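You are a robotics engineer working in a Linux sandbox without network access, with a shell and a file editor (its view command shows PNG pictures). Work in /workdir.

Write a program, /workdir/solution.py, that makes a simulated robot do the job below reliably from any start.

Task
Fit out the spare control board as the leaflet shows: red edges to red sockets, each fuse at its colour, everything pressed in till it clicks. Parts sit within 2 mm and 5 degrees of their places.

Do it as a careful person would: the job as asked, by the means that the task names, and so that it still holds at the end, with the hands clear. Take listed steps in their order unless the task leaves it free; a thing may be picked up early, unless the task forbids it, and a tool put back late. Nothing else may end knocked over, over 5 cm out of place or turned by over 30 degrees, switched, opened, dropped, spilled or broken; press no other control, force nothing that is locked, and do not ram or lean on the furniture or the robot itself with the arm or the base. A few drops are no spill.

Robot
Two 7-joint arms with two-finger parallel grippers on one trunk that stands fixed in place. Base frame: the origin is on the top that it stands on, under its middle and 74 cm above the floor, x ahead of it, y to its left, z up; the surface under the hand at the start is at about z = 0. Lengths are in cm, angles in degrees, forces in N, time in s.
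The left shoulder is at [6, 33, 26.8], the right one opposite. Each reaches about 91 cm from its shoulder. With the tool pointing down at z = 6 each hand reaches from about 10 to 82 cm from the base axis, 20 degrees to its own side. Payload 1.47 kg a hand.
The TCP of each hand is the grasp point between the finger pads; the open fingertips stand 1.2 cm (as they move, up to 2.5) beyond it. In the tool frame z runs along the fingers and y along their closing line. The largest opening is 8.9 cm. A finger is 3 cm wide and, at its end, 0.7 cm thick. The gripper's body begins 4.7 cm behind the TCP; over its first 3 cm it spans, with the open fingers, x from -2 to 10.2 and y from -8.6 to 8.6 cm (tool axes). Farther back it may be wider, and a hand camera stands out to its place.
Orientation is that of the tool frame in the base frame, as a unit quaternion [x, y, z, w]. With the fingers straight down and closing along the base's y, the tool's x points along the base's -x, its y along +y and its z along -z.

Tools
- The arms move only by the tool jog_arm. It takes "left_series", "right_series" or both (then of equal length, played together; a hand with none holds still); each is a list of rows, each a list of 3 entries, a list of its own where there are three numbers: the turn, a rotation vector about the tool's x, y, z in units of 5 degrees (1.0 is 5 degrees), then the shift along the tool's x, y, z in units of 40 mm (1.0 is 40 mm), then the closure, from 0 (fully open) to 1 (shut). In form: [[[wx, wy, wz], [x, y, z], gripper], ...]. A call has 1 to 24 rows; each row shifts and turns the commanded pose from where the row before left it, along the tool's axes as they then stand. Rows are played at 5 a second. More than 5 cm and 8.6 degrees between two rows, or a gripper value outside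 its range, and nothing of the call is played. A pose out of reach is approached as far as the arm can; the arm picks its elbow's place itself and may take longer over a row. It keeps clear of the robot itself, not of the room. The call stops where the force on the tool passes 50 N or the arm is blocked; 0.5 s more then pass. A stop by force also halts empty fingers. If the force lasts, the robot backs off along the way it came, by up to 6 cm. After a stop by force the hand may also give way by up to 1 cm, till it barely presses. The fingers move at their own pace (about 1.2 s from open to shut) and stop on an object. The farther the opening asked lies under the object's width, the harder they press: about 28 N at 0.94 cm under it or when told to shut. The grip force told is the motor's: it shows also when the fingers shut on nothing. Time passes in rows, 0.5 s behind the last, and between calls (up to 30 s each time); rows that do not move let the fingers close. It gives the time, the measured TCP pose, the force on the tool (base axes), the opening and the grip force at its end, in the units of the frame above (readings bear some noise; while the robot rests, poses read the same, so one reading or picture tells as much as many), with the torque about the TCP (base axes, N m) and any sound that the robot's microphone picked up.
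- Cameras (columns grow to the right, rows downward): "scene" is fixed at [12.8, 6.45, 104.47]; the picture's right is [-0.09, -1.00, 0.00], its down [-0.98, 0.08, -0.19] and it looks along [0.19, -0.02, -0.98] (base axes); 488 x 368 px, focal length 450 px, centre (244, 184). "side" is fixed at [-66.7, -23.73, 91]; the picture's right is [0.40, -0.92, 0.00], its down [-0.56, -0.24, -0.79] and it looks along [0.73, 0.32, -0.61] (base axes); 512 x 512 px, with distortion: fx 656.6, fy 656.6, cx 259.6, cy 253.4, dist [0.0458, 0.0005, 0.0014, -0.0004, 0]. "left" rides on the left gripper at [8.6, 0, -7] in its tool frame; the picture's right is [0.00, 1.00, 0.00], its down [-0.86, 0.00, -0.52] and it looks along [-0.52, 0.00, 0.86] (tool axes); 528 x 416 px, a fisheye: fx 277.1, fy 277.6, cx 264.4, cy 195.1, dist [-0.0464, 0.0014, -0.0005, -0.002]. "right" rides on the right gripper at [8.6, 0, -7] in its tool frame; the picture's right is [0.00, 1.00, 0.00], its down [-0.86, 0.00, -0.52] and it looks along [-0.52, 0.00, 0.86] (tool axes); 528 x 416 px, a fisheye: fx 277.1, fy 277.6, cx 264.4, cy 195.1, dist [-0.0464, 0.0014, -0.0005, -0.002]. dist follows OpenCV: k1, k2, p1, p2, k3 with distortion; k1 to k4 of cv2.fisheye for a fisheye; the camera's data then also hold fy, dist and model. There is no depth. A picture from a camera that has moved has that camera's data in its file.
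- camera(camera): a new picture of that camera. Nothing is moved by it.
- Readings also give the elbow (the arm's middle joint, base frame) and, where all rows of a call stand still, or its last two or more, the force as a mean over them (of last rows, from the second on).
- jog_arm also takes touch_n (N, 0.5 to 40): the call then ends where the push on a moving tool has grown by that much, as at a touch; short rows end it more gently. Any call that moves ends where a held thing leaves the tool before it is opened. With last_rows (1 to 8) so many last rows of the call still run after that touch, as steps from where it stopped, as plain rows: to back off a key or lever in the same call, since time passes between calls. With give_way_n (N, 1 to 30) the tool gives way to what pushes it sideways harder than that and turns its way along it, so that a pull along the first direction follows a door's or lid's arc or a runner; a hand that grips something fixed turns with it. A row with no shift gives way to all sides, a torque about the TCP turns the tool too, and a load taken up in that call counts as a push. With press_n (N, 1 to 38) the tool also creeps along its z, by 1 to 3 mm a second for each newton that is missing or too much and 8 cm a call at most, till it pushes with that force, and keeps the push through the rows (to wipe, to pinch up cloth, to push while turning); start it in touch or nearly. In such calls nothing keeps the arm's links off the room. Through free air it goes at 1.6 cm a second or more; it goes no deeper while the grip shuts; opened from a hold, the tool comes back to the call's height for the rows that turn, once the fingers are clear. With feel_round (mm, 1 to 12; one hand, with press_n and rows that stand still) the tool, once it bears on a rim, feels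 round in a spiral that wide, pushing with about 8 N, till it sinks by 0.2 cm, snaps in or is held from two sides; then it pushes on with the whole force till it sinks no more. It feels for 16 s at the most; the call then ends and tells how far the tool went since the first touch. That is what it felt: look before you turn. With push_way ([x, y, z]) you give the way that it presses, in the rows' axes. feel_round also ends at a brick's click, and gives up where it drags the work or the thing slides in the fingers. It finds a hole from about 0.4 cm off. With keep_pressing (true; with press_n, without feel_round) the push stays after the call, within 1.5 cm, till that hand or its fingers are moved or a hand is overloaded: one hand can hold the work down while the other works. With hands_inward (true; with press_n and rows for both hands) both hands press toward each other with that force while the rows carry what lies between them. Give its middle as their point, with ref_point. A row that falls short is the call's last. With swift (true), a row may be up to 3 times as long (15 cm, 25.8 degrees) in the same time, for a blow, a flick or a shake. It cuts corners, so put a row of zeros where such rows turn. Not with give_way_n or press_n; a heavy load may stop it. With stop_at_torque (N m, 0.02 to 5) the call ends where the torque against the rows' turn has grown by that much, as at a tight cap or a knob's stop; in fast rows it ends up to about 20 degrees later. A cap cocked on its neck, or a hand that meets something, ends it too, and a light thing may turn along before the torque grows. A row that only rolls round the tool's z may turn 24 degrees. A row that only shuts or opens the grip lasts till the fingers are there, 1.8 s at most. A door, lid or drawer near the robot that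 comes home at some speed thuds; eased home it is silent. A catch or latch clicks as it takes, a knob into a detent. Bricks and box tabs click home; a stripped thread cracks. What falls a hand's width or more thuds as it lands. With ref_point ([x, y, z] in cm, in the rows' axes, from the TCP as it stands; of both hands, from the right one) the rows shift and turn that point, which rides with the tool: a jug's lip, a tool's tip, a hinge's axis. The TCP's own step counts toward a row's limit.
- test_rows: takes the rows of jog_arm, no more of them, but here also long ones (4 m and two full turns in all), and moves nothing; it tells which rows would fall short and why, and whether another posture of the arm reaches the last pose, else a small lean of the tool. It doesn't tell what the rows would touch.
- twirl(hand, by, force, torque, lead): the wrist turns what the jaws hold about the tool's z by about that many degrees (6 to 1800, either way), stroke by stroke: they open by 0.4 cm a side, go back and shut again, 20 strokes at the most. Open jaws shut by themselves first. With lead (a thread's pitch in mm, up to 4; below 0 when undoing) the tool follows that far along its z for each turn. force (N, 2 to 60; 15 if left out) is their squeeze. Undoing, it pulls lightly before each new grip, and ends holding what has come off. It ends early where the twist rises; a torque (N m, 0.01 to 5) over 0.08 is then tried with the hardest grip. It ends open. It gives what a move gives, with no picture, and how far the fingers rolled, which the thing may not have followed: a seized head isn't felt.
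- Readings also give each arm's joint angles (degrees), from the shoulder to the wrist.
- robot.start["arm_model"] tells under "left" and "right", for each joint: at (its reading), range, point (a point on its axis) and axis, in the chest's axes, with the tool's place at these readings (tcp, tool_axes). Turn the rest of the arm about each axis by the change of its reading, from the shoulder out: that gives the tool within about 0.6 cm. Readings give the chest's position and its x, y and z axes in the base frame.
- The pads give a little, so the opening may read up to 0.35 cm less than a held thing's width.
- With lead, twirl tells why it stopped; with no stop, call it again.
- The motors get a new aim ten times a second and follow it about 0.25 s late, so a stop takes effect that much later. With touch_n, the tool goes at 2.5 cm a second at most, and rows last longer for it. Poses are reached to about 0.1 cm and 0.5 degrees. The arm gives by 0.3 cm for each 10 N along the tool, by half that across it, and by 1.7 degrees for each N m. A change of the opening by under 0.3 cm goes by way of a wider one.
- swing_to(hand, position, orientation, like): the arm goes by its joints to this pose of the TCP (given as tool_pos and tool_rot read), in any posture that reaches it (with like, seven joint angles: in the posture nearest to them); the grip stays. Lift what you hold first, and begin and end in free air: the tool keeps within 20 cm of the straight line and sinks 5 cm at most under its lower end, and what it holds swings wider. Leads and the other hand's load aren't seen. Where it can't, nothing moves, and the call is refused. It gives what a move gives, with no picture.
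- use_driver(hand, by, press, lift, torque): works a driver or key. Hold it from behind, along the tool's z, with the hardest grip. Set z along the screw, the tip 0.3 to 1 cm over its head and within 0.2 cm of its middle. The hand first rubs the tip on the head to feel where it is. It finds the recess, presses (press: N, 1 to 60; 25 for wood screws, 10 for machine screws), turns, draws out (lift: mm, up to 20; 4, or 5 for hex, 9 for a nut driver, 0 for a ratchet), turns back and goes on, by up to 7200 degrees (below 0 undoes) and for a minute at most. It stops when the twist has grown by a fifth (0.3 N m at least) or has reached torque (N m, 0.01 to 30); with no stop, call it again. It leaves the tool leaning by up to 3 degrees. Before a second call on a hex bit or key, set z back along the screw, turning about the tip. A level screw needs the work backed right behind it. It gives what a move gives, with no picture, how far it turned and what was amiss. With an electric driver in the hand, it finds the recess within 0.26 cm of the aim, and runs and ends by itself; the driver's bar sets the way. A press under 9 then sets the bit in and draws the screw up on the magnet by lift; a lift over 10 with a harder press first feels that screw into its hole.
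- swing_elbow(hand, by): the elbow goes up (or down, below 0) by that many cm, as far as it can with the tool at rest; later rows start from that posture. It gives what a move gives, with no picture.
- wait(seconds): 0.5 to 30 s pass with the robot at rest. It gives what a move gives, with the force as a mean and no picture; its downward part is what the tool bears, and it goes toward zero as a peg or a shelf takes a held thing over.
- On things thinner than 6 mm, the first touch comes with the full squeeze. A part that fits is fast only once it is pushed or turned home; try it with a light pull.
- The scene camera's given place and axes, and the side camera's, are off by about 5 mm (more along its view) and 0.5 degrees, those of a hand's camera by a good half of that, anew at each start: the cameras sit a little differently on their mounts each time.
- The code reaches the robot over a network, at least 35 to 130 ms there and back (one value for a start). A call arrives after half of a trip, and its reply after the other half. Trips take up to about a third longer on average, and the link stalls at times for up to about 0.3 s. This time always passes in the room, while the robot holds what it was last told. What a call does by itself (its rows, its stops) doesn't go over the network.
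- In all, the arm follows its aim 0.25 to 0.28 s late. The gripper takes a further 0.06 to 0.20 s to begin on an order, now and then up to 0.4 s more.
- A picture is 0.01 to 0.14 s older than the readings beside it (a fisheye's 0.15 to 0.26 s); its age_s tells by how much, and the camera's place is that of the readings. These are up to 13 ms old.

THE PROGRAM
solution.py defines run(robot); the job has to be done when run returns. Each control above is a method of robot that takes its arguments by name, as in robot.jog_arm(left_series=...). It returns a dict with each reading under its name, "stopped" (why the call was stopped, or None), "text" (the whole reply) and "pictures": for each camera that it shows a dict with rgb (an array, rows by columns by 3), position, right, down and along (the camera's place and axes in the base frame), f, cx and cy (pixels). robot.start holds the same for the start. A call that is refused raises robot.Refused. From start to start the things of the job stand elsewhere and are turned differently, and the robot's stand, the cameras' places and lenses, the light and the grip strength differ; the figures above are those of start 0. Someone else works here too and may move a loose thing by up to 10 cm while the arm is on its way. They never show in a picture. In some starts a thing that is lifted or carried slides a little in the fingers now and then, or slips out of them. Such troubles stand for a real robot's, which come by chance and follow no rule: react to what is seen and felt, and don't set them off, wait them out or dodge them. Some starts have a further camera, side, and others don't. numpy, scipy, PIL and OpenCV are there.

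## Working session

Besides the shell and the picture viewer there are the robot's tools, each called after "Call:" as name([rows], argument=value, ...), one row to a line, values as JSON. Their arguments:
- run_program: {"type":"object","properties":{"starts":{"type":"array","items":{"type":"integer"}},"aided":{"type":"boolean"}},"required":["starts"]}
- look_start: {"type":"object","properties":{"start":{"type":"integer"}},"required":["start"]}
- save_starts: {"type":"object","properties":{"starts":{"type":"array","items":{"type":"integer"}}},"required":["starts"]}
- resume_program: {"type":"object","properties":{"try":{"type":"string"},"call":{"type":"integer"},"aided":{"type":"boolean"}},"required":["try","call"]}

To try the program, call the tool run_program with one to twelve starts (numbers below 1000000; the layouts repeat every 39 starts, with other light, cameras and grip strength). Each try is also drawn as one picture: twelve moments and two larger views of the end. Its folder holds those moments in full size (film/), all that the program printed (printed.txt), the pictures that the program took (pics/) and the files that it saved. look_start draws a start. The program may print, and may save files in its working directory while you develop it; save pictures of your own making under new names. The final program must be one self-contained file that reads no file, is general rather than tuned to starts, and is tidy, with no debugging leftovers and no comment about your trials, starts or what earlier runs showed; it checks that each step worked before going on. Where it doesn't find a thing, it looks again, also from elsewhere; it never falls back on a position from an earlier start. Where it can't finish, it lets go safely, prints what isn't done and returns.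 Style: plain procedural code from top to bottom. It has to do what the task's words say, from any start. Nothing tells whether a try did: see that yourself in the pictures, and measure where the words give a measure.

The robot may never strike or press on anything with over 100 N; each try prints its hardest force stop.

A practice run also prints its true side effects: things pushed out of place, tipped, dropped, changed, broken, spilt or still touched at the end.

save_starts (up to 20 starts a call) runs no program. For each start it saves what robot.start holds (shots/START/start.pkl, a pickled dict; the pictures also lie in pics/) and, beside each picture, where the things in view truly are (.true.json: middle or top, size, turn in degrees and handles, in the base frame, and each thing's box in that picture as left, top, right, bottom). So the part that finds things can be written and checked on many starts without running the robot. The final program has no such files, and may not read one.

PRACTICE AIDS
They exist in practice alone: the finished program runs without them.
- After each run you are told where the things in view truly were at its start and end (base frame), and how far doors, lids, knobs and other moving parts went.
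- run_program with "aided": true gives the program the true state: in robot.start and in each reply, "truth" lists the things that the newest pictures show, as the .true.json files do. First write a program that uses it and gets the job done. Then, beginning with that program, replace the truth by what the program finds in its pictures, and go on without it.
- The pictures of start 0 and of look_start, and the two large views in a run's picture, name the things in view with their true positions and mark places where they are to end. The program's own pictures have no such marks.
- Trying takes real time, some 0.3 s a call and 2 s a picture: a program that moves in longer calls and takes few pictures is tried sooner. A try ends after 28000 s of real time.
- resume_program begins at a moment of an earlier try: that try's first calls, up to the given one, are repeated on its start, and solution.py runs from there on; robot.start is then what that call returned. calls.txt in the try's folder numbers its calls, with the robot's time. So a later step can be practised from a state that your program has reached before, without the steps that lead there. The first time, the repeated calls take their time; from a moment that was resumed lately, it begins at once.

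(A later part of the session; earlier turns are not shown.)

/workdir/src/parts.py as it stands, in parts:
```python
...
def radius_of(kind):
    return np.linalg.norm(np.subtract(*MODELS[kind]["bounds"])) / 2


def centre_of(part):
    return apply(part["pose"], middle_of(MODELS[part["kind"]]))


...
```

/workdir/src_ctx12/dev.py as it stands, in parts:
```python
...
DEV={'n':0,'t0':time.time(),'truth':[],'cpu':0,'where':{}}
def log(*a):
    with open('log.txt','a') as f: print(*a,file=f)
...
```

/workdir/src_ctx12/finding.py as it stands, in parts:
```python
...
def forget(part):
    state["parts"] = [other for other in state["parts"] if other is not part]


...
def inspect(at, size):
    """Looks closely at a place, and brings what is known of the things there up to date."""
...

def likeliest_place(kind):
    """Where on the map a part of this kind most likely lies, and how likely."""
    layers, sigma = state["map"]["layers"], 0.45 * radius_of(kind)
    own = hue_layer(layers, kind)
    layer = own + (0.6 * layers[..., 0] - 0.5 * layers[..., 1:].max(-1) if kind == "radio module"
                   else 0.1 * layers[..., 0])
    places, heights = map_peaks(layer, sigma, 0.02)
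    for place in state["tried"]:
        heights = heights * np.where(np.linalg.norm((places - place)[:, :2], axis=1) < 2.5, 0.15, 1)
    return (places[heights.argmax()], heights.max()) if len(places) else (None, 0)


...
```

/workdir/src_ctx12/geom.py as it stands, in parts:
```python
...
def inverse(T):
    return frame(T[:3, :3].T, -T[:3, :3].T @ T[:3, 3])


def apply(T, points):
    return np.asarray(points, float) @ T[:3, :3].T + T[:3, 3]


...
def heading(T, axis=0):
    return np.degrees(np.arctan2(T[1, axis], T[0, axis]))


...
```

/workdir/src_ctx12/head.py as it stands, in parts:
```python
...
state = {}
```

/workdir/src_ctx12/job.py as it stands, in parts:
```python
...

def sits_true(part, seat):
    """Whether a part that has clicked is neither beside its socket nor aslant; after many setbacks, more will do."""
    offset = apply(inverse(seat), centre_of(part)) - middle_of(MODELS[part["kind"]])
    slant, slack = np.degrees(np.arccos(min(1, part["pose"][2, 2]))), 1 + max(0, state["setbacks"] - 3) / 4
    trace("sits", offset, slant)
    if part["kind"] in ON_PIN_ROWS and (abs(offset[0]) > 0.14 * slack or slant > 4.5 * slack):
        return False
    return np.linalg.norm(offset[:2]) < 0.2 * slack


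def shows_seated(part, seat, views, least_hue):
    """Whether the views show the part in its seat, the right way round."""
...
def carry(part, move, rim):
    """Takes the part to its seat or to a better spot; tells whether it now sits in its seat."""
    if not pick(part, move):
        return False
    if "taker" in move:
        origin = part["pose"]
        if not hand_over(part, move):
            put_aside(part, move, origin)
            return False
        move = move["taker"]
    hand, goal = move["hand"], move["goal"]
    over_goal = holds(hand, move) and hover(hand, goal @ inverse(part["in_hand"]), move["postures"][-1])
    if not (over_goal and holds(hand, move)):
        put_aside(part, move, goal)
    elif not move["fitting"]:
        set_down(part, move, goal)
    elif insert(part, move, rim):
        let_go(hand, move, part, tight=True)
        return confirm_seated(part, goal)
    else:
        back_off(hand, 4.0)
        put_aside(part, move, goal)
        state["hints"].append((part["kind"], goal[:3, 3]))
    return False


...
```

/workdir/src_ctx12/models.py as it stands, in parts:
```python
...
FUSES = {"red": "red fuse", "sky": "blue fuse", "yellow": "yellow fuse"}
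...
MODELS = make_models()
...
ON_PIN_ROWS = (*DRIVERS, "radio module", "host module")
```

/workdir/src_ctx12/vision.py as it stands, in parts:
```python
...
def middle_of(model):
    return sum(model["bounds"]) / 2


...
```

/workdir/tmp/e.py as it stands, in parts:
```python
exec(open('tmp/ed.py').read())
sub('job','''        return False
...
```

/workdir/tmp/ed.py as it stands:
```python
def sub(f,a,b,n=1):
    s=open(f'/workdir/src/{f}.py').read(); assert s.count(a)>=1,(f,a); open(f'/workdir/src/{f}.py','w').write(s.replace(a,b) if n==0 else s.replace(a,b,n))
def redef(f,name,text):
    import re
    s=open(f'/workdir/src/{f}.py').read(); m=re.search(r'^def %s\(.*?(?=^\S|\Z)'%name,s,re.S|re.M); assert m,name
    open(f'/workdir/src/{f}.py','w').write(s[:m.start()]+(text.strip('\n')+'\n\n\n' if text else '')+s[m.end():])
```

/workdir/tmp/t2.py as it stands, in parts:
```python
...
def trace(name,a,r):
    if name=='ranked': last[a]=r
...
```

```bash
cd /workdir && python - <<'E'
exec(open('tmp/ed.py').read())
sub('finding','''def likeliest_place(kind):''','''def reconsider(part):
    """Recognises afresh a part that has been laid down, in case it was mistaken how it lies."""
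    if any(part is other for other in state["parts"]):
        forget(part)
        inspect(centre_of(part), radius_of(part["kind"]))


def likeliest_place(kind):''')
sub('job','''        state["hints"].append((part["kind"], goal[:3, 3]))
    return False''','''        reconsider(part)
        state["hints"].append((part["kind"], goal[:3, 3]))
    return False''')
redef('job','sits_true','''
def sits_true(part, seat):
    """Whether a part that has clicked is not beside its socket, twisted or aslant; after many setbacks, less will do."""
    offset = apply(inverse(seat), centre_of(part)) - middle_of(MODELS[part["kind"]])
    slant, twist = np.degrees(np.arccos(min(1, part["pose"][2, 2]))), heading(inverse(seat) @ part["pose"])
    slack = 1 + max(0, state["setbacks"] - 3) / 4
    trace("sits", offset, slant)
    if part["kind"] in ON_PIN_ROWS and (abs(offset[0]) > 0.14 * slack or slant > 4.5 * slack):
        return False
    return np.linalg.norm(offset[:2]) < 0.2 * slack and abs(twist) < 3.8 * slack
''')
E
cat mk.py; cat src/plan.py
```

```text
import sys,re
FILES='head geom models arm motion vision views search parts grasp plan finding job'.split()
final='final' in sys.argv
src=''.join(open(f'/workdir/src/{f}.py').read().rstrip()+'\n\n\n' for f in FILES+([] if final else ['dev']+sys.argv[1:]))
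if final: src=re.sub(r'^ *trace\(.*\)\n','',src,flags=re.M).rstrip()+'\n'
open('/workdir/solution.py','w').write(src); compile(src,'s','exec'); print(len(src.splitlines()),'lines')
# ---------------------------------------------------------------- planning a move: grasp, hand and where to

HOVER, MEETING_GAP, SHOVE, RUN_IN = 5.5, 13, 4.0, 4.0
# Spare room kept from the leaflet and the walls; it is given up bit by bit for a part that lies close to them.
WALL_MARGINS = (2.0, 0.5, -1.0)


def bounding_box(model, T):
    lo, hi = model["bounds"]
    return T @ frame(None, (lo + hi) / 2), (hi - lo) / 2


def note_obstacles():
    """Lists, as boxes, all the low things that the arms must keep off."""
    things = scenery()
    if "map" in state:
        layers = state["map"]["layers"]
        for layer, half, height in ((layers[..., 0], 1.0, 2.2), (hue_layer(layers, "fan bridge"), 2.5, 4.0)):
            stray = make_model([block("grey", 0, 0, 2 * half, 2 * half, -0.7, height - 0.7)])
            things += [(stray, frame(None, point)) for point in map_peaks(layer, 0.6, 0.35)[0][:25]]
    state["low boxes"] = [bounding_box(model, T) for model, T in things]


def place_among(kind, pose, things, grow=0.0):
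    """The pose, with the solids that stand round a part of this kind there."""
    middle = apply(pose, middle_of(MODELS[kind]))
    return pose, solids_near([BENCH] + things, middle, min(radius_of(kind), 3.5) + 4.5, grow)


def raised(tool, height):
    """The tool pose this much higher, along the steepest way that keeps the fingers beside what they grip."""
    return shifted(tool, height * unit(UP - tool[2, 1] * tool[:3, 1]))


def arm_options(hand, tools, width):
    """For each tool pose, what it costs the arm to come down to it, and its postures."""
    other = state["parking"][other_hand(hand)]
    knuckles = [[0, side * (width / 2 + 1.5), -3.5, 2.0] for side in (-1, 1)]
    postures, costs = zip(*find_postures(hand, tools, knuckles, other, 0.4, 10))
    costs = np.array([0.35 * min(each, default=np.inf) for each in costs])
    good = np.flatnonzero(costs < np.inf)
    if len(good):
        above, reached = solve_postures(hand, [raised(tools[i], HOVER) for i in good], [postures[i][0] for i in good])
        gaps = clearances(hand, above, [[0, side * (width / 2 + 0.4), 0.8, 2.2] for side in (-1, 1)], other).min(1)
        costs[good] += np.where(reached & (gaps > -0.3), np.maximum(1 - gaps, 0), np.inf)
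    return costs, postures


def with_hands(grasps, poses):
    """The better of the grasps, each with a hand, that an arm can make with the part in all these poses; best first."""
    moves = []
    for first in range(0, len(grasps), 24):
        if any(move["cost"] < grasps[first]["cost"] + 1.5 * len(poses) for move in moves):
            break
        for hand in HANDS:
            options = [dict(grasp, hand=hand, postures=[]) for grasp in grasps[first:first + 24]]
            for pose in poses:
                if options:
                    tools = [pose @ option["tool"] for option in options]
                    costs, postures = arm_options(hand, tools, options[0]["width"])
                    options = [dict(option, cost=option["cost"] + cost, postures=option["postures"] + [found])
                               for option, cost, found in zip(options, costs, postures) if cost < np.inf]
            moves += options
    for move in moves:
        move["cost"] += 0.25 * (move["hand"] != state["active"])
        move["cost"] += state["random"].uniform(0, 0.01 + 0.5 * state["setbacks"])
    return sorted(moves, key=lambda move: move["cost"])


def seat_poses(kind, place):
    seat = state["board"] @ frame(None, place)
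    return [seat, seat @ HALF_TURN] if kind in EITHER_WAY_ROUND else [seat]


def plan_fitting(part, place):
    """The best way to take the part straight to its seat, or None."""
    kind, others, moves = part["kind"], scenery([part]), []
    start = place_among(kind, part["pose"], others, 0.08)
    for seat in seat_poses(kind, place):
        grasps = find_grasps(kind, [start, place_among(kind, seat, others)], pressing=True)
        moves += [dict(move, goal=seat, fitting=True) for move in with_hands(grasps, [part["pose"], seat])]
    return min(moves, key=lambda move: move["cost"], default=None)


def drawn_back(tool, distance):
    return tool @ frame(None, [0, 0, -distance])


def hands_apart(first, second):
    """Least gap between the bodies of two hands at these tool poses."""
    others = np.c_[apply(second, HAND_BALLS[:, :3]), HAND_BALLS[:, 3]]
    return ball_gap(apply(first, HAND_BALLS[:, :3])[None], HAND_BALLS[:, 3], others)[0]


def arms_apart(hand, joints, other):
    """Least gap between the two arms in these postures, but for that between their hands."""
    arm = state["arms"][hand]
    gaps = np.linalg.norm(arm_balls(hand, joints)[0][:, None] - arm_balls(other_hand(hand), other)[0], axis=-1)
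    in_hand = arm["links"] == 6
    return (gaps - arm["radii"][:, None] - arm["radii"])[~(in_hand[:, None] & in_hand)].min()


def plan_meeting(give, take):
    """Where, low over the bench, both hands can hold the part: its cost, the part's pose and the arms' postures."""
    random, count = state["random"], 3000
    poses = np.tile(np.eye(4), (count, 1, 1))
    poses[:, :3, :3] = Rotation.from_quat(random.normal(size=(count, 4))).as_matrix()
    spots = random.uniform([-36, -22, 6], [36, 10, 20], (count, 3))
    poses[:, :3, 3] = apply(state["board"], spots)
    own = spots[:, 2] / 8 + 1.5 * (np.abs(spots[:, :2]) < (12, 9)).all(1)
    costs = own.copy()
    for move in (give, take):
        along = poses[:, :3, :3] @ move["tool"][:3, 2]
        wrists = poses[:, :3, 3] - 20 * along
        reach = np.linalg.norm(wrists - state["arms"][move["hand"]]["points"][0], axis=1)
        costs += 1.5 * along[:, 2] + ((reach - 40) / 20) ** 2 + np.maximum(9 - wrists[:, 2], 0)
    chosen = np.argsort(costs)[:40]
    poses, own = poses[chosen], own[chosen]
    fingers = [[0, 0, 1.5, 3.5]]
    giving, taking = (find_postures(move["hand"], poses @ move["tool"], fingers, None, 1.5, 8) for move in (give, take))
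    best = (np.inf, None, None)
    for pose, cost, (first, first_costs), (second, second_costs) in zip(poses, own, giving, taking):
        if len(first) and len(second):
            room = arms_apart(give["hand"], first[0], second[0])
            cost += 0.5 * (first_costs[0] + second_costs[0]) + np.maximum(8 - room, 0) / 2
            if room > 3 and cost < best[0]:
                before, reached = solve_postures(take["hand"], drawn_back(pose @ take["tool"], MEETING_GAP), second[0])
                margin = joint_margin(take["hand"], np.vstack([before, second[:1]])).min()
                if reached[0] and margin > 10 and clearances(take["hand"], before, fingers, first[0]).min() > 0:
                    best = (cost, pose, (first[:1], before))
    return best


def plan_handing(part, place):
    """The best way to pick the part up with one hand and fit it with the other, or None."""
    kind, others, takers = part["kind"], scenery([part]), []
    if kind not in WAISTS:
        return None
    start = place_among(kind, part["pose"], others, 0.08)
    givers = with_hands(find_grasps(kind, [start], (-20, WAISTS[kind])), [part["pose"]])
    for seat in seat_poses(kind, place):
        grasps = find_grasps(kind, [place_among(kind, seat, others)], (WAISTS[kind] - 0.13, 20), True)
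        found = with_hands(grasps[:10], [seat]) or with_hands(grasps, [seat])
        takers += [dict(move, goal=seat, fitting=True) for move in found]
    pairs = sorted(((give["cost"] + take["cost"], give, take) for give in givers for take in takers
                    if give["hand"] != take["hand"]), key=lambda pair: pair[0])
    moves = []
    for cost, give, take in pairs[:60]:
        room = hands_apart(give["tool"], take["tool"])
        if room > 1.5 and len(moves) < 3:
            more, meeting, postures = plan_meeting(give, take)
            moves.append(dict(give, cost=cost + 0.4 * more + max(0, 3 - room), taker=take,
                              meeting=meeting, meeting_postures=postures))
    return min((move for move in moves if move["cost"] < np.inf), key=lambda move: move["cost"], default=None)


def resting_pose(kind, up):
    model, rot = MODELS[kind], tilting(np.array(up, float), UP)
    return frame(rot, -rot @ middle_of(model) * [1, 1, 0] - (bounding_corners(model) @ rot[2]).min() * UP)


def free_spots(part, count):
    """Frames on bare bench, turned at random, with room for the part and the fingers; and what each costs."""
    chart = state["map"]
    points = chart["points"][::3, ::3] * [1, 1, 0]
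    bare = chart["inside"] & (chart["weight"] > 0.15) & (blur(chart["layers"][..., 0].copy(), 1) < 0.25)
    room = cv2.distanceTransform(np.pad(bare, 1).astype(np.uint8), cv2.DIST_L2, 5)[1:-1:3, 1:-1:3] * CELL
    room = np.minimum(room, box_distance(points, [bounding_box(model, T) for model, T in scenery([part])]))
    room -= radius_of(part["kind"])
    way = sum(np.linalg.norm(points - T[:3, 3], axis=-1) for T in (part["pose"], state["board"]))
    costs = np.maximum(5 - room, 0) / 3 + way / 80
    well_inside = (np.abs(apply(inverse(state["board"]), points)[..., :2] - [0, -4]) < (42, 22)).all(-1)
    points, costs = points[well_inside], (costs + 20 * (room < 2.2))[well_inside]
    chosen = np.argsort(costs + state["random"].exponential(2.5, len(costs)))[:count]
    return np.array([frame(turn("z", 137.5 * i), points[k]) for i, k in enumerate(chosen)]), costs[chosen]


def best_at_spots(moves, poses):
    """For each of the part's poses, the cheapest of a few of these moves, its cost and its postures there."""
    few = [move for hand in HANDS for move in [move for move in moves if move["hand"] == hand][:2]]
    options = [arm_options(move["hand"], poses @ move["tool"], move["width"]) for move in few]
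    table = np.array([move["cost"] + costs for move, (costs, _) in zip(few, options)])
    return table.min(0), [(few[k], options[k][1][i]) for i, k in enumerate(table.argmin(0))]


def next_moves(kind, rest, place, others):
    """The moves with which a part that rests like this could go on toward its seat, and what that costs besides."""
    fitting = []
    for seat in seat_poses(kind, place):
        fitting += with_hands(find_grasps(kind, [rest, place_among(kind, seat, others)], pressing=True), [seat])
    upright = place_among(kind, resting_pose(kind, UP), [])
    ways = [(fitting, 0), (with_hands(find_grasps(kind, [rest, upright])[:1], []), 6)]
    if kind in WAISTS:
        ways.append((with_hands(find_grasps(kind, [rest], (-20, WAISTS[kind]))[:1], []), 4))
    ways = [(sorted(moves, key=lambda move: move["cost"]), extra) for moves, extra in ways if moves]
    return min(ways, key=lambda way: way[0][0]["cost"] + way[1], default=None)


def plan_setting_down(part, place):
    """The best way to lay the part on a free spot so that it is easier to fit from there, or None."""
    kind, others, moves = part["kind"], scenery([part]), []
    start = place_among(kind, part["pose"], others, 0.08)
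    spots, spot_costs = free_spots(part, 48)
    flat, on_end = [(0, 1, 0), (0, -1, 0)], [(1, 0, 0), (-1, 0, 0)]
    for ups in ([flat] if kind in FUSES.values() else [[UP], flat + on_end, [-UP]]) + [[part["pose"][2, :3]]]:
        for up in ups:
            rest = place_among(kind, resting_pose(kind, up), [])
            first = with_hands(find_grasps(kind, [start, rest]), [part["pose"]])
            if first:
                second, extra = next_moves(kind, rest, place, others) or (first, 10)
                costs, chosen = best_at_spots(first, spots @ rest[0])
                costs = costs + spot_costs + best_at_spots(second, spots @ rest[0])[0] + extra
                move, postures = chosen[costs.argmin()]
                if costs.min() < np.inf:
                    moves.append(dict(move, cost=costs.min(), goal=spots[costs.argmin()] @ rest[0], fitting=False,
                                      postures=move["postures"] + [postures]))
        if moves:
            break
    return min(moves, key=lambda move: move["cost"], default=None)


def elbow_room(points):
    """How far these points lie from the robot's stand, the walls and the low things."""
    stand = ball_gap(points[:, None], np.zeros(1), stand_balls())
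    return np.min([stand, box_distance(points, state["walls"]), box_distance(points, state["low boxes"]) + 6], 0)


def shove_ways(part, samples):
    """The first and last tool poses of shoves, and how they shift the part.

    A sample is the bearing, the run-up, the sideways offset, the height of the lowest corner and the tool's angles.
    """
    bearings = np.radians(samples[:, 0])
    ways = np.c_[np.cos(bearings), np.sin(bearings), np.zeros(len(samples))]
    starts = np.tile(np.eye(4), (len(samples), 1, 1))
    starts[:, :3, :3] = Rotation.from_euler("ZYX", samples[:, 4:], degrees=True).as_matrix() @ POINT_DOWN
    lowest = np.outer(np.clip(-8 * starts[:, 2, 0], -1.5, 1.5), [1, 0, 0]) + finger_tip(0) * UP
    tips = centre_of(part) * [1, 1, 0] - ways * samples[:, 1:2] + np.cross(UP, ways) * samples[:, 2:3]
    starts[:, :3, 3] = tips + UP * samples[:, 3:4] - (starts[:, :3, :3] @ lowest[..., None])[..., 0]
    ends = starts.copy()
    ends[:, :3, 3] += ways * (samples[:, 1:2] + SHOVE)
    return starts, ends, SHOVE * ways


def hand_room(tools):
    """Least gap of the hand, at each of these poses, from the robot's stand, the walls and the bench."""
    def placed(points):
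        return points @ tools[:, :3, :3].transpose(0, 2, 1) + tools[:, None, :3, 3]

    centres, radii = placed(HAND_BALLS[:, :3]), HAND_BALLS[:, 3]
    nearest = np.minimum(box_distance(centres, state["walls"]) - state["wall margin"], centres[..., 2])
    tips = ball_gap(placed(np.array([[x, 0, finger_tip(0)] for x in (-1.5, 1.5)])), np.zeros(2), stand_balls())
    return np.min([(nearest - radii).min(1), ball_gap(centres, radii, stand_balls()) - 0.7, tips + 0.6], 0)


def shove_costs(part, samples):
    """Low for shoves that meet the part well, touch nothing else and leave it in the open."""
    model, middle, fingers = MODELS[part["kind"]], centre_of(part), finger_sweep(0)
    own = solids_near([(model, part["pose"])], middle, 20)
    others = solids_near([BENCH] + scenery([part]), middle, radius_of(part["kind"]) + SHOVE + 3)
    starts, ends, shifts = shove_ways(part, samples)
    costs = lean_cost(starts) - np.minimum(elbow_room(middle + shifts), 14) / 2 + 2 * samples[:, 2] ** 2
    costs += 60 * np.maximum(0.25 - separation(starts, fingers, own).min(1), 0)
    costs += 15 * np.maximum(0.8 - np.minimum(hand_room(starts), hand_room(ends)), 0)
    pushed, depths, gaps = np.tile(part["pose"], (len(samples), 1, 1)), 0, np.inf
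    for share in np.linspace(0, 1, 10):
        tools = starts + share * (ends - starts)
        pushed[:, :3, 3] = part["pose"][:3, 3] + 0.25 * UP + share * shifts
        depths = np.maximum(depths, -separation(tools, fingers, own).min(1))
        gaps = np.minimum(gaps, separation(tools, fingers, others))
        costs += 0.4 * (separation(pushed, model, others).min(1) < 0)
    return costs + 3 * risk_of(gaps) + 40 * np.maximum(0.2 - depths, 0) - 2 * np.minimum(depths, 1)


def plan_shove(part):
    """A push with the shut fingertips toward the open, for a part that cannot be gripped where it lies; or None."""
    random, heights = state["random"], apply(part["pose"], bounding_corners(MODELS[part["kind"]]))[:, 2]
    least = np.array([-180, 0.8, -0.6, max(heights.min(), 0.1), -180, -58, -12])
    most = np.array([540, radius_of(part["kind"]) + 2.5, 0.6, max(heights.max() - 0.2, 0.3), 540, 58, 12])
    samples = random.uniform(least, most, (6000, 7))
    samples = samples[np.argsort(-np.minimum(hand_room(shove_ways(part, samples)[0]), 0.8), kind="stable")[:800]]
    best = samples[np.argsort(shove_costs(part, samples))[:100]]
    for spread in (1, 0.7, 0.5, 0.3, 0.2):
        steps = random.normal(0, spread * np.array([25, 0.6, 0.3, 0.1, 20, 6, 6]), (len(best), 8, 7))
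        samples = np.clip(best[:, None] + steps * (np.arange(8) > 0)[:, None], least, most)
        best = samples[np.arange(len(best)), shove_costs(part, samples.reshape(-1, 7)).reshape(-1, 8).argmin(1)]
    (starts, ends, _), costs, moves = shove_ways(part, best), shove_costs(part, best), []
    for hand in HANDS:
        (first, postures), (second, _) = (arm_options(hand, drawn_back(tools, RUN_IN), 0) for tools in (starts, ends))
        moves += [{"hand": hand, "cost": cost, "start": start, "end": end, "postures": found}
                  for cost, start, end, found in zip(costs + first + second, starts, ends, postures) if cost < 15]
    return min(moves, key=lambda move: move["cost"], default=None)


def best_move(part, place):
    best = None
    for planner, extra, good_enough in ((plan_fitting, 0, 4), (plan_handing, 1, 10), (plan_setting_down, 2, 0)):
        move = planner(part, place)
        if move is not None and (best is None or move["cost"] + extra < best["cost"]):
            best = dict(move, cost=move["cost"] + extra)
        if best is not None and best["cost"] < good_enough:
            break
    return best


def plan_move(part, place):
    """What to move next, and how: the part itself, or else a loose neighbour that is in its way."""
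    note_obstacles()
    for margin in WALL_MARGINS:
        state["wall margin"] = margin
        best = best_move(part, place)
        if best is not None:
            break
    if best is None:
        state["wall margin"] = WALL_MARGINS[0]
    if best is None or (state["setbacks"] > 2 and state["random"].uniform() < 0.5):
        ends, reach = (centre_of(part), apply(state["board"], place)), radius_of(part["kind"]) + 1.5
        for other in loose_parts():
            near = any(len(solids_near([(MODELS[other["kind"]], other["pose"])], end, reach)[0]) for end in ends)
            move = plan_setting_down(other, PLACES[other["kind"]]) if near and other is not part else None
            if move is not None:
                return other, move
    return part, best
```

```bash
cd /workdir && cat > src/x8.py <<'E'
_sits=sits_true
def sits_true(part,seat):
    ok=_sits(part,seat)
    if 'force' not in DEV:
        h=int(abs(state['robot'].start['left_tool_pos'][0])*100)%6; DEV['force']=[(list(FUSES.values())+[None]*3)[h],3]
    if ok and part['kind']==DEV['force'][0] and DEV['force'][1]>0:
        DEV['force'][1]-=1; log('FORCED REDO',part['kind']); return False
    return ok
E
python mk.py x8 && python tmp/lint.py | head
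```

```text
2825 lines
job 287 121
unused top run
UNDEFINED jog rest
UNDEFINED jog step
UNDEFINED creep rest
UNDEFINED creep touch_n
UNDEFINED creep step
keys once ['red hole', 'press_n', 'push_way', 'rest', '_series']
```

```bash
cd /workdir && python - <<'E'
exec(open('tmp/ed.py').read())
sub('job','''"""Whether a part that has clicked is not beside its socket, twisted or aslant; after many setbacks, less will do."""''','''"""Whether a clicked part is not beside its socket, twisted or aslant; after many setbacks, less will do."""''')
E
python mk.py x8
```

```text
2825 lines
```

Call:
run_program(starts=[78,85,88,99,104,111,113,116,91,102,92,97], aided=true)

```text
start 78: the program ran to its end; ended at 1061 s after 587 calls; force stops 0; side effects: none; picture: runs/033_start78/film.png
truly, at the start (base frame, cm): axis driver middle [43.5, 8.3, 1.1], turned -58.0 degrees; axis driver middle [45.8, 23.6, 1.7], turned 96.0 degrees; axis driver middle [39.4, 32.9, 1.1], turned -125.0 degrees; axis driver middle [22.0, 18.4, 1.1], turned 117.0 degrees; extruder driver middle [56.2, 22.2, 1.1], turned -82.0 degrees; blade fuse middle [23.9, -17.9, 0.3], turned -15.0 degrees; blade fuse middle [20.1, -19.7, 0.3], turned -130.0 degrees; blade fuse middle [21.9, -5.1, 0.7], turned 121.0 degrees; host module middle [37.6, -0.4, 1.0], turned 65.0 degrees; radio module middle [19.8, 25.8, 0.7], turned 1.0 degrees; terminal block middle [29.8, -5.8, 1.1], turned -139.0 degrees; fan bridge middle [30.7, 37.0, 2.0], turned -116.0 degrees; leaflet middle [56.1, -5.2, 13.3], turned -135.0 degrees; driver holder middle [51.3, 30.1, 0.7], turned -135.0 degrees; module holder middle [20.0, 0.9, 0.7], turned -142.0 degrees
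truly, at the end (base frame, cm): axis driver middle [40.2, 19.0, 2.9], turned -135.0 degrees; axis driver middle [38.7, 17.5, 2.9], turned -136.0 degrees; axis driver middle [35.7, 14.5, 2.9], turned -135.0 degrees; axis driver middle [37.2, 16.0, 2.9], turned -135.0 degrees; extruder driver middle [34.2, 13.0, 2.9], turned -135.0 degrees; blade fuse middle [29.4, 12.9, 2.6], turned 45.0 degrees; blade fuse middle [28.3, 14.0, 2.6], turned -135.0 degrees; blade fuse middle [27.2, 15.2, 2.7], turned -136.0 degrees; host module middle [35.3, 21.3, 2.9], turned -136.0 degrees; radio module middle [31.4, 17.3, 2.5], turned -135.0 degrees; terminal block middle [31.8, 10.3, 2.7], turned -135.0 degrees; fan bridge middle [37.2, 16.0, 3.7], turned -135.0 degrees; leaflet middle [56.1, -5.2, 13.3], turned -135.0 degrees; module holder middle [20.0, 0.9, 0.7], turned -142.0 degrees
All parts are fitted.

start 85: the program ran to its end; ended at 902 s after 501 calls; force stops 0; side effects: none; picture: runs/033_start85/film.png
truly, at the start (base frame, cm): axis driver middle [19.4, 17.3, 1.1], turned -78.0 degrees; axis driver middle [29.9, 33.9, 1.7], turned -40.0 degrees; axis driver middle [26.9, 54.5, 1.1], turned 126.0 degrees; axis driver middle [23.2, 42.6, 1.7], turned -45.0 degrees; extruder driver middle [18.8, 42.8, 1.1], turned -53.0 degrees; blade fuse middle [45.7, -7.3, 0.3], turned 49.0 degrees; blade fuse middle [27.1, -12.1, 0.3], turned 26.0 degrees; blade fuse middle [36.7, 7.9, 0.5], turned 129.0 degrees; host module middle [13.8, -4.5, 1.0], turned 45.0 degrees; radio module middle [25.3, 3.1, 1.3], turned -78.0 degrees; terminal block middle [14.9, 3.3, 1.1], turned 15.0 degrees; fan bridge middle [40.0, 37.9, 2.0], turned 108.0 degrees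; module holder middle [30.5, 0.3, 0.7], turned -88.0 degrees; leaflet middle [56.8, 23.9, 13.3], turned -90.0 degrees; driver holder middle [28.4, 42.3, 0.7], turned -88.0 degrees
truly, at the end (base frame, cm): axis driver middle [30.0, 26.8, 2.9], turned -90.0 degrees; axis driver middle [30.0, 20.5, 2.9], turned -90.0 degrees; axis driver middle [30.0, 24.7, 2.9], turned -90.0 degrees; axis driver middle [30.0, 22.6, 2.9], turned -91.0 degrees; extruder driver middle [30.0, 18.4, 2.9], turned -89.0 degrees; blade fuse middle [26.7, 14.9, 2.6], turned -90.0 degrees; blade fuse middle [25.1, 14.8, 2.6], turned 91.0 degrees; blade fuse middle [23.5, 14.9, 2.7], turned 90.0 degrees; host module middle [24.9, 25.0, 2.9], turned -90.0 degrees; radio module middle [25.0, 19.4, 2.5], turned -91.0 degrees; terminal block middle [30.2, 14.8, 2.7], turned -89.0 degrees; fan bridge middle [30.0, 22.6, 3.7], turned -90.0 degrees; guide wheel middle [28.5, -45.0, 0.5], turned -90.0 degrees; slotted rail middle [41.0, -62.0, 1.0], turned -90.0 degrees; guide wheel middle [28.5, -57.0, 0.5], turned -90.0 degrees; leaflet middle [55.9, -69.0, 13.3], turned -90.0 degrees
All parts are fitted.

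start 88: the program ran to its end; ended at 1106 s after 591 calls; force stops 0; side effects: none; picture: runs/033_start88/film.png
truly, at the start (base frame, cm): axis driver middle [22.5, 15.8, 0.7], turned -29.0 degrees; axis driver middle [46.2, 17.6, 1.1], turned -25.0 degrees; axis driver middle [19.3, 14.8, 1.1], turned 109.0 degrees; axis driver middle [16.8, 50.7, 1.1], turned -106.0 degrees; extruder driver middle [42.8, 50.0, 1.1], turned 160.0 degrees; blade fuse middle [19.3, 7.0, 0.3], turned 83.0 degrees; blade fuse middle [42.7, -14.0, 0.9], turned 36.0 degrees; blade fuse middle [21.5, 1.5, 0.3], turned 105.0 degrees; host module middle [44.7, 4.4, 1.3], turned 105.0 degrees; radio module middle [17.2, 22.9, 0.7], turned 31.0 degrees; terminal block middle [25.0, -15.2, 1.1], turned -67.0 degrees; fan bridge middle [45.1, 32.6, 2.0], turned 83.0 degrees; driver holder middle [35.0, 37.5, 0.7], turned -90.0 degrees; module holder middle [43.0, -6.5, 0.7], turned -81.0 degrees; leaflet middle [61.5, 24.7, 13.3], turned -90.0 degrees
truly, at the end (base frame, cm): axis driver middle [35.0, 17.6, 2.9], turned -90.0 degrees; axis driver middle [35.0, 21.8, 2.9], turned -90.0 degrees; axis driver middle [35.0, 15.5, 2.9], turned -90.0 degrees; axis driver middle [35.0, 19.7, 2.9], turned -90.0 degrees; extruder driver middle [35.0, 13.4, 2.9], turned -90.0 degrees; blade fuse middle [31.7, 9.8, 2.6], turned -89.0 degrees; blade fuse middle [30.1, 9.8, 2.6], turned 90.0 degrees; blade fuse middle [28.5, 9.8, 2.6], turned -90.0 degrees; host module middle [30.0, 20.0, 2.9], turned -90.0 degrees; radio module middle [29.9, 14.4, 2.5], turned -90.0 degrees; terminal block middle [35.2, 9.8, 2.7], turned -90.0 degrees; fan bridge middle [35.0, 17.6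, 3.7], turned 90.0 degrees; guide wheel middle [33.5, -50.0, 0.5], turned -90.0 degrees; round spacer middle [39.5, -62.0, 0.5], turned -90.0 degrees; guide wheel middle [33.5, -62.0, 0.5], turned -90.0 degrees; slotted rail middle [46.0, -67.0, 1.0], turned -90.0 degrees
All parts are fitted.

start 99: the program ran to its end; ended at 1114 s after 631 calls; force stops 0; side effects: none; picture: runs/033_start99/film.png
truly, at the start (base frame, cm): axis driver middle [44.6, 13.8, 1.1], turned -99.0 degrees; axis driver middle [42.4, 26.6, 0.7], turned 139.0 degrees; axis driver middle [25.0, 9.4, 0.7], turned 11.0 degrees; axis driver middle [64.7, 32.0, 1.1], turned 114.0 degrees; extruder driver middle [36.4, 0.6, 1.1], turned 25.0 degrees; blade fuse middle [31.9, -10.7, 0.3], turned 32.0 degrees; blade fuse middle [28.6, -13.7, 0.3], turned 88.0 degrees; blade fuse middle [27.8, -0.1, 0.5], turned 50.0 degrees; host module middle [10.5, -4.1, 1.3], turned 137.0 degrees; radio module middle [12.7, -17.0, 0.7], turned -50.0 degrees; terminal block middle [19.6, 12.4, 1.1], turned -34.0 degrees; fan bridge middle [23.9, 23.8, 2.0], turned -13.0 degrees; driver holder middle [53.4, 26.5, 0.7], turned -133.0 degrees; leaflet middle [58.9, 1.3, 13.3], turned -140.0 degrees; module holder middle [19.9, 0.6, 0.7], turned -135.0 degrees
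truly, at the end (base frame, cm): axis driver middle [40.2, 19.0, 2.9], turned -135.0 degrees; axis driver middle [37.2, 16.0, 2.9], turned -135.0 degrees; axis driver middle [38.7, 17.5, 2.9], turned -135.0 degrees; axis driver middle [35.7, 14.5, 2.9], turned -135.0 degrees; extruder driver middle [34.2, 13.0, 2.9], turned -135.0 degrees; blade fuse middle [29.5, 12.9, 2.6], turned 45.0 degrees; blade fuse middle [28.3, 14.0, 2.6], turned -135.0 degrees; blade fuse middle [27.2, 15.2, 2.6], turned 45.0 degrees; host module middle [35.3, 21.3, 2.9], turned -136.0 degrees; radio module middle [31.4, 17.3, 2.6], turned -135.0 degrees; terminal block middle [31.8, 10.3, 2.7], turned -136.0 degrees; fan bridge middle [37.2, 16.0, 3.7], turned 45.0 degrees; leaflet middle [58.9, 1.3, 13.3], turned -140.0 degrees; module holder middle [19.9, 0.6, 0.7], turned -135.0 degrees
All parts are fitted.

start 104: the program ran to its end; ended at 958 s after 549 calls; force stops 1, the hardest at 50 N; side effects: none; picture: runs/033_start104/film.png
truly, at the start (base frame, cm): axis driver middle [21.3, 28.9, 1.1], turned -57.0 degrees; axis driver middle [37.1, 44.6, 1.1], turned 148.0 degrees; axis driver middle [31.9, 26.4, 0.7], turned -172.0 degrees; axis driver middle [30.4, 35.9, 1.1], turned -161.0 degrees; extruder driver middle [58.9, 42.3, 1.1], turned -164.0 degrees; blade fuse middle [17.2, 20.9, 0.3], turned -19.0 degrees; blade fuse middle [7.7, 11.7, 0.3], turned -92.0 degrees; blade fuse middle [14.3, 9.5, 0.3], turned -116.0 degrees; host module middle [30.6, -6.0, 1.0], turned -117.0 degrees; radio module middle [17.3, -1.3, 1.5], turned -176.0 degrees; terminal block middle [48.0, 16.7, 1.1], turned -165.0 degrees; fan bridge middle [43.8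, 6.0, 2.0], turned -133.0 degrees; leaflet middle [58.6, -0.1, 13.3], turned -131.0 degrees; module holder middle [20.9, -0.4, 0.7], turned -135.0 degrees; driver holder middle [51.3, 30.1, 0.7], turned -135.0 degrees
truly, at the end (base frame, cm): axis driver middle [40.2, 19.0, 2.9], turned -135.0 degrees; axis driver middle [35.7, 14.5, 2.9], turned -135.0 degrees; axis driver middle [38.7, 17.5, 2.9], turned -135.0 degrees; axis driver middle [37.2, 16.0, 2.9], turned -135.0 degrees; extruder driver middle [34.2, 13.0, 2.9], turned -134.0 degrees; blade fuse middle [29.5, 12.9, 2.6], turned -135.0 degrees; blade fuse middle [28.3, 14.0, 2.6], turned 45.0 degrees; blade fuse middle [27.2, 15.2, 2.6], turned -135.0 degrees; host module middle [35.3, 21.3, 2.9], turned -135.0 degrees; radio module middle [31.4, 17.3, 2.6], turned -135.0 degrees; terminal block middle [31.8, 10.3, 2.7], turned -135.0 degrees; fan bridge middle [37.2, 16.0, 3.7], turned 45.0 degrees; leaflet middle [58.6, -0.1, 13.3], turned -131.0 degrees; module holder middle [20.9, -0.3, 0.7], turned -135.0 degrees
All parts are fitted.

start 111: the program ran to its end; ended at 947 s after 531 calls; force stops 0; side effects: none; picture: runs/033_start111/film.png
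truly, at the start (base frame, cm): axis driver middle [19.5, 19.8, 1.1], turned -110.0 degrees; axis driver middle [40.9, 28.1, 0.7], turned 99.0 degrees; axis driver middle [31.3, 44.8, 1.1], turned -102.0 degrees; axis driver middle [18.1, 36.2, 1.1], turned -130.0 degrees; extruder driver middle [23.7, 17.5, 0.7], turned 24.0 degrees; blade fuse middle [36.9, -9.6, 0.9], turned 75.0 degrees; blade fuse middle [25.2, -7.1, 0.3], turned 163.0 degrees; blade fuse middle [26.5, -1.7, 0.3], turned 30.0 degrees; host module middle [45.6, 4.6, 1.0], turned -17.0 degrees; radio module middle [16.9, -7.6, 0.7], turned -2.0 degrees; terminal block middle [18.1, 6.2, 1.1], turned -84.0 degrees; fan bridge middle [47.4, 19.9, 2.0], turned 98.0 degrees; leaflet middle [63.4, 16.0, 13.3], turned -90.0 degrees; driver holder middle [40.5, 38.9, 0.7], turned -94.0 degrees; module holder middle [38.0, -9.4, 0.7], turned -92.0 degrees
truly, at the end (base frame, cm): axis driver middle [35.0, 15.5, 2.9], turned -90.0 degrees; axis driver middle [35.0, 21.8, 2.9], turned -90.0 degrees; axis driver middle [35.0, 19.7, 2.9], turned -91.0 degrees; axis driver middle [35.0, 17.6, 2.9], turned -90.0 degrees; extruder driver middle [35.0, 13.4, 2.9], turned -90.0 degrees; blade fuse middle [31.7, 9.9, 2.6], turned 87.0 degrees; blade fuse middle [30.1, 10.0, 2.6], turned -91.0 degrees; blade fuse middle [28.5, 9.9, 2.6], turned 90.0 degrees; host module middle [30.0, 20.0, 2.8], turned -90.0 degrees; radio module middle [29.9, 14.4, 2.5], turned -91.0 degrees; terminal block middle [35.2, 9.8, 2.7], turned -90.0 degrees; fan bridge middle [35.0, 17.6, 3.7], turned -90.0 degrees; guide wheel middle [33.5, -50.0, 0.5], turned -90.0 degrees; round spacer middle [39.5, -62.0, 0.5], turned -90.0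 degrees; guide wheel middle [33.5, -62.0, 0.5], turned -90.0 degrees; slotted rail middle [46.0, -67.0, 1.0], turned -90.0 degrees
All parts are fitted.

start 113: the program ran to its end; ended at 1001 s after 555 calls; force stops 0; side effects: none; picture: runs/033_start113/film.png
truly, at the start (base frame, cm): axis driver middle [29.2, 27.2, 1.1], turned -115.0 degrees; axis driver middle [50.2, 16.2, 1.1], turned -11.0 degrees; axis driver middle [39.7, 39.0, 1.1], turned -161.0 degrees; axis driver middle [35.3, 26.2, 1.1], turned -26.0 degrees; extruder driver middle [23.4, 31.2, 1.1], turned 45.0 degrees; blade fuse middle [11.7, -7.5, 0.9], turned 173.0 degrees; blade fuse middle [31.1, -3.3, 0.3], turned 158.0 degrees; blade fuse middle [35.7, 3.0, 0.3], turned -25.0 degrees; host module middle [17.9, 2.3, 1.6], turned 127.0 degrees; radio module middle [10.4, 3.9, 0.7], turned 159.0 degrees; terminal block middle [6.9, 14.4, 1.1], turned -164.0 degrees; fan bridge middle [17.3, 22.0, 2.0], turned -157.0 degrees; leaflet middle [56.1, -3.4, 13.3], turned -134.0 degrees; driver holder middle [47.7, 26.5, 0.7], turned -135.0 degrees; module holder middle [17.3, -3.9, 0.7], turned -135.0 degrees
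truly, at the end (base frame, cm): axis driver middle [36.6, 15.4, 2.9], turned -135.0 degrees; axis driver middle [32.2, 11.0, 2.9], turned -135.0 degrees; axis driver middle [35.1, 13.9, 2.9], turned -135.0 degrees; axis driver middle [33.7, 12.4, 2.9], turned -134.0 degrees; extruder driver middle [30.7, 9.5, 2.9], turned -135.0 degrees; blade fuse middle [25.9, 9.4, 2.6], turned -135.0 degrees; blade fuse middle [24.8, 10.5, 2.6], turned 46.0 degrees; blade fuse middle [23.6, 11.6, 2.6], turned -135.0 degrees; host module middle [31.7, 17.8, 2.8], turned -135.0 degrees; radio module middle [27.8, 13.8, 2.5], turned -133.0 degrees; terminal block middle [28.3, 6.8, 2.7], turned -135.0 degrees; fan bridge middle [33.7, 12.4, 3.7], turned -135.0 degrees; leaflet middle [56.1, -3.4, 13.3], turned -134.0 degrees; module holder middle [17.3, -3.9, 0.7], turned -135.0 degrees
All parts are fitted.

start 116: the program ran to its end; ended at 1317 s after 773 calls; force stops 0; side effects: none; picture: runs/033_start116/film.png
truly, at the start (base frame, cm): axis driver middle [52.1, 34.7, 1.1], turned 169.0 degrees; axis driver middle [22.8, 26.8, 1.1], turned -25.0 degrees; axis driver middle [19.2, 10.6, 1.1], turned 0.0 degrees; axis driver middle [30.6, 50.5, 0.7], turned 126.0 degrees; extruder driver middle [20.9, 15.7, 1.1], turned 130.0 degrees; blade fuse middle [46.8, -14.5, 0.3], turned 39.0 degrees; blade fuse middle [50.6, -19.1, 0.3], turned -90.0 degrees; blade fuse middle [40.3, -9.8, 0.3], turned -96.0 degrees; host module middle [23.1, -13.2, 1.1], turned 144.0 degrees; radio module middle [17.0, 4.8, 0.7], turned 53.0 degrees; terminal block middle [46.1, -7.4, 1.1], turned -4.0 degrees; fan bridge middle [44.7, 2.8, 2.0], turned -102.0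 degrees; leaflet middle [61.2, 10.3, 13.3], turned -92.0 degrees; driver holder middle [30.3, 40.4, 0.7], turned -83.0 degrees; module holder middle [31.5, -8.7, 0.7], turned -88.0 degrees
truly, at the end (base frame, cm): axis driver middle [35.0, 15.5, 2.9], turned -90.0 degrees; axis driver middle [35.0, 19.7, 2.9], turned -90.0 degrees; axis driver middle [35.0, 21.8, 2.9], turned -90.0 degrees; axis driver middle [35.0, 17.6, 2.9], turned -90.0 degrees; extruder driver middle [35.0, 13.4, 2.9], turned -90.0 degrees; blade fuse middle [31.7, 9.8, 2.6], turned -90.0 degrees; blade fuse middle [30.1, 9.8, 2.6], turned -90.0 degrees; blade fuse middle [28.5, 9.9, 2.6], turned -90.0 degrees; host module middle [29.9, 20.0, 2.8], turned -90.0 degrees; radio module middle [29.9, 14.4, 2.5], turned -91.0 degrees; terminal block middle [35.2, 9.8, 2.7], turned -91.0 degrees; fan bridge middle [35.0, 17.6, 3.7], turned -90.0 degrees; guide wheel middle [33.5, -50.0, 0.5], turned -90.0 degrees; round spacer middle [39.5, -62.0, 0.5], turned -90.0 degrees; guide wheel middle [33.5, -62.0, 0.5], turned -90.0 degrees; slotted rail middle [46.0, -67.0, 1.0], turned -90.0 degrees
All parts are fitted.

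start 91: the simulator could not run this start; take another

start 102: the program ran to its end; ended at 1003 s after 558 calls; force stops 0; side effects: none; picture: runs/033_start102/film.png
truly, at the start (base frame, cm): axis driver middle [41.4, 15.4, 1.1], turned 30.0 degrees; axis driver middle [47.0, 24.8, 1.1], turned -91.0 degrees; axis driver middle [34.5, 29.0, 0.7], turned -34.0 degrees; axis driver middle [21.5, 5.7, 1.1], turned 81.0 degrees; extruder driver middle [38.9, 20.2, 1.7], turned 79.0 degrees; blade fuse middle [22.7, -6.3, 0.3], turned -6.0 degrees; blade fuse middle [47.0, -22.1, 0.3], turned 164.0 degrees; blade fuse middle [29.1, -2.4, 0.5], turned -90.0 degrees; host module middle [44.9, -4.2, 1.0], turned 42.0 degrees; radio module middle [18.0, -0.1, 0.7], turned 163.0 degrees; terminal block middle [46.6, 5.7, 1.1], turned 34.0 degrees; fan bridge middle [46.5, 16.0, 2.0], turned -90.0 degrees; module holder middle [35.0, -5.5, 0.7], turned -90.0 degrees; leaflet middle [62.5, 15.0, 13.3], turned -92.0 degrees; driver holder middle [35.9, 39.0, 0.7], turned -116.0 degrees; guide wheel middle [33.5, -50.0, 0.5], turned -90.0 degrees
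truly, at the end (base frame, cm): axis driver middle [35.0, 21.8, 2.9], turned -90.0 degrees; axis driver middle [35.0, 15.5, 2.9], turned -90.0 degrees; axis driver middle [35.0, 17.6, 2.9], turned -90.0 degrees; axis driver middle [35.0, 19.7, 2.9], turned -90.0 degrees; extruder driver middle [35.0, 13.4, 2.9], turned -90.0 degrees; blade fuse middle [31.7, 9.8, 2.6], turned -90.0 degrees; blade fuse middle [28.5, 9.9, 2.6], turned 90.0 degrees; host module middle [29.9, 20.0, 2.8], turned -89.0 degrees; radio module middle [30.0, 14.4, 2.5], turned -90.0 degrees; terminal block middle [35.2, 9.8, 2.7], turned -90.0 degrees; fan bridge middle [35.0, 17.6, 3.7], turned 90.0 degrees; guide wheel middle [33.5, -50.0, 0.5], turned -90.0 degrees; round spacer middle [39.5, -62.0, 0.5], turned -90.0 degrees; guide wheel middle [33.5, -62.0, 0.5], turned -90.0 degrees; slotted rail middle [46.0, -67.0, 1.0], turned -90.0 degrees; round spacer middle [27.5, -62.0, 0.5], turned -90.0 degrees
All parts are fitted.

start 92: the program ran to its end; ended at 1026 s after 595 calls; force stops 0; side effects: none; picture: runs/033_start92/film.png
truly, at the start (base frame, cm): axis driver middle [58.0, 18.5, 1.1], turned 155.0 degrees; axis driver middle [44.9, 23.4, 0.7], turned -165.0 degrees; axis driver middle [48.6, 10.7, 1.1], turned 56.0 degrees; axis driver middle [63.0, 28.8, 0.7], turned -38.0 degrees; extruder driver middle [40.4, 40.0, 1.1], turned -26.0 degrees; blade fuse middle [17.0, 6.0, 1.2], turned 169.0 degrees; blade fuse middle [18.8, 0.7, 0.9], turned -165.0 degrees; blade fuse middle [25.5, -6.8, 0.3], turned 2.0 degrees; host module middle [9.8, 22.0, 1.0], turned -69.0 degrees; radio module middle [36.1, -1.4, 0.7], turned -84.0 degrees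; terminal block middle [37.3, 8.1, 1.1], turned -88.0 degrees; fan bridge middle [26.7, 32.5, 2.0], turned 8.0 degrees; leaflet middle [54.3, -6.0, 13.3], turned -135.0 degrees; driver holder middle [53.0, 30.1, 0.7], turned -133.0 degrees; module holder middle [17.7, 1.0, 0.7], turned -143.0 degrees
truly, at the end (base frame, cm): axis driver middle [40.2, 19.0, 2.9], turned -135.0 degrees; axis driver middle [35.7, 14.5, 2.9], turned -135.0 degrees; axis driver middle [38.7, 17.5, 2.9], turned -135.0 degrees; axis driver middle [37.2, 16.0, 2.9], turned -135.0 degrees; extruder driver middle [34.2, 13.0, 2.9], turned -135.0 degrees; blade fuse middle [29.5, 12.9, 2.6], turned -135.0 degrees; blade fuse middle [28.3, 14.0, 2.6], turned -135.0 degrees; blade fuse middle [27.2, 15.2, 2.6], turned 46.0 degrees; host module middle [35.3, 21.3, 2.8], turned -134.0 degrees; radio module middle [31.3, 17.3, 2.5], turned -135.0 degrees; terminal block middle [31.8, 10.3, 2.7], turned -135.0 degrees; fan bridge middle [37.2, 16.0, 3.7], turned 45.0 degrees; leaflet middle [54.3, -6.0, 13.3], turned -135.0 degrees
All parts are fitted.

start 97: the program crashed; ended at 1702 s after 827 calls; force stops 0; side effects: none; picture: runs/033_start97/film.png
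truly, at the start (base frame, cm): axis driver middle [20.2, 13.2, 1.1], turned -14.0 degrees; axis driver middle [12.6, 15.6, 1.1], turned 56.0 degrees; axis driver middle [29.2, 39.3, 1.7], turned 73.0 degrees; axis driver middle [21.1, 23.3, 1.1], turned 20.0 degrees; extruder driver middle [42.6, 34.1, 1.1], turned -117.0 degrees; blade fuse middle [27.4, 0.9, 0.9], turned -101.0 degrees; blade fuse middle [20.4, -11.8, 0.3], turned -31.0 degrees; blade fuse middle [26.0, 13.1, 0.9], turned 23.0 degrees; host module middle [11.4, 4.7, 1.0], turned 43.0 degrees; radio module middle [43.3, -10.9, 0.7], turned 21.0 degrees; terminal block middle [45.0, 8.2, 1.1], turned -106.0 degrees; fan bridge middle [44.4, 18.2, 2.0], turned -132.0 degrees; driver holder middle [29.6, 41.9, 0.7], turned -113.0 degrees; module holder middle [34.4, -6.7, 0.7], turned -87.0 degrees; leaflet middle [62.0, 17.0, 13.3], turned -89.0 degrees
truly, at the end (base frame, cm): axis driver middle [35.0, 17.6, 2.9], turned -90.0 degrees; axis driver middle [35.0, 19.7, 2.9], turned -90.0 degrees; axis driver middle [35.0, 15.5, 2.9], turned -90.0 degrees; axis driver middle [35.0, 21.8, 2.9], turned -90.0 degrees; extruder driver middle [35.0, 13.4, 2.9], turned -90.0 degrees; blade fuse middle [31.7, 9.9, 2.6], turned 90.0 degrees; blade fuse middle [30.1, 10.0, 2.6], turned 90.0 degrees; blade fuse middle [28.5, 9.8, 2.6], turned 91.0 degrees; host module middle [30.0, 20.0, 2.9], turned -90.0 degrees; radio module middle [30.0, 14.4, 2.5], turned -90.0 degrees; terminal block middle [35.2, 9.8, 2.7], turned -90.0 degrees; fan bridge middle [35.0, 17.6, 3.8], turned -90.0 degrees; leaflet middle [62.0, 17.0, 13.3], turned -89.0 degrees; module holder middle [34.4, -6.7, 0.7], turned -87.0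 degrees; driver holder middle [29.6, 41.9, 0.7], turned -113.0 degrees; guide wheel middle [33.5, -50.0, 0.5], turned -90.0 degrees
Traceback (most recent call last):
  File "solution.py", line 2811, in run
    try: _run(Wrapped())
         ~~~~^^^^^^^^^^^
  File "solution.py", line 2723, in run
    if not fit_part(*step):
           ~~~~~~~~^^^^^^^
  File "solution.py", line 2675, in fit_part
    part = find_part(kind)
  File "solution.py", line 2276, in find_part
    inspect(place, radius_of(kind))
    ~~~~~~~^^^^^^^^^^^^^^^^^^^^^^^^
  File "solution.py", line 2162, in inspect
    views = close_views(at, size)
  File "solution.py", line 2155, in close_views
    views += filter(None, [view_of(at, 13 + 1.6 * size, "close", views)])
                           ~~~~~~~^^^^^^^^^^^^^^^^^^^^^^^^^^^^^^^^^^^^^
  File "solution.py", line 1986, in view_of
    return look(hand)
  File "solution.py", line 1012, in look
    trace("picture", picture, view)
    ~~~~~^^^^^^^^^^^^^^^^^^^^^^^^^^
  File "solution.py", line 2749, in trace
    if name=='picture' and state['readings']['clock']>1700: raise RuntimeError('dev time cap')
                                                            ^^^^^^^^^^^^^^^^^^^^^^^^^^^^^^^^^^
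RuntimeError: dev time cap
```

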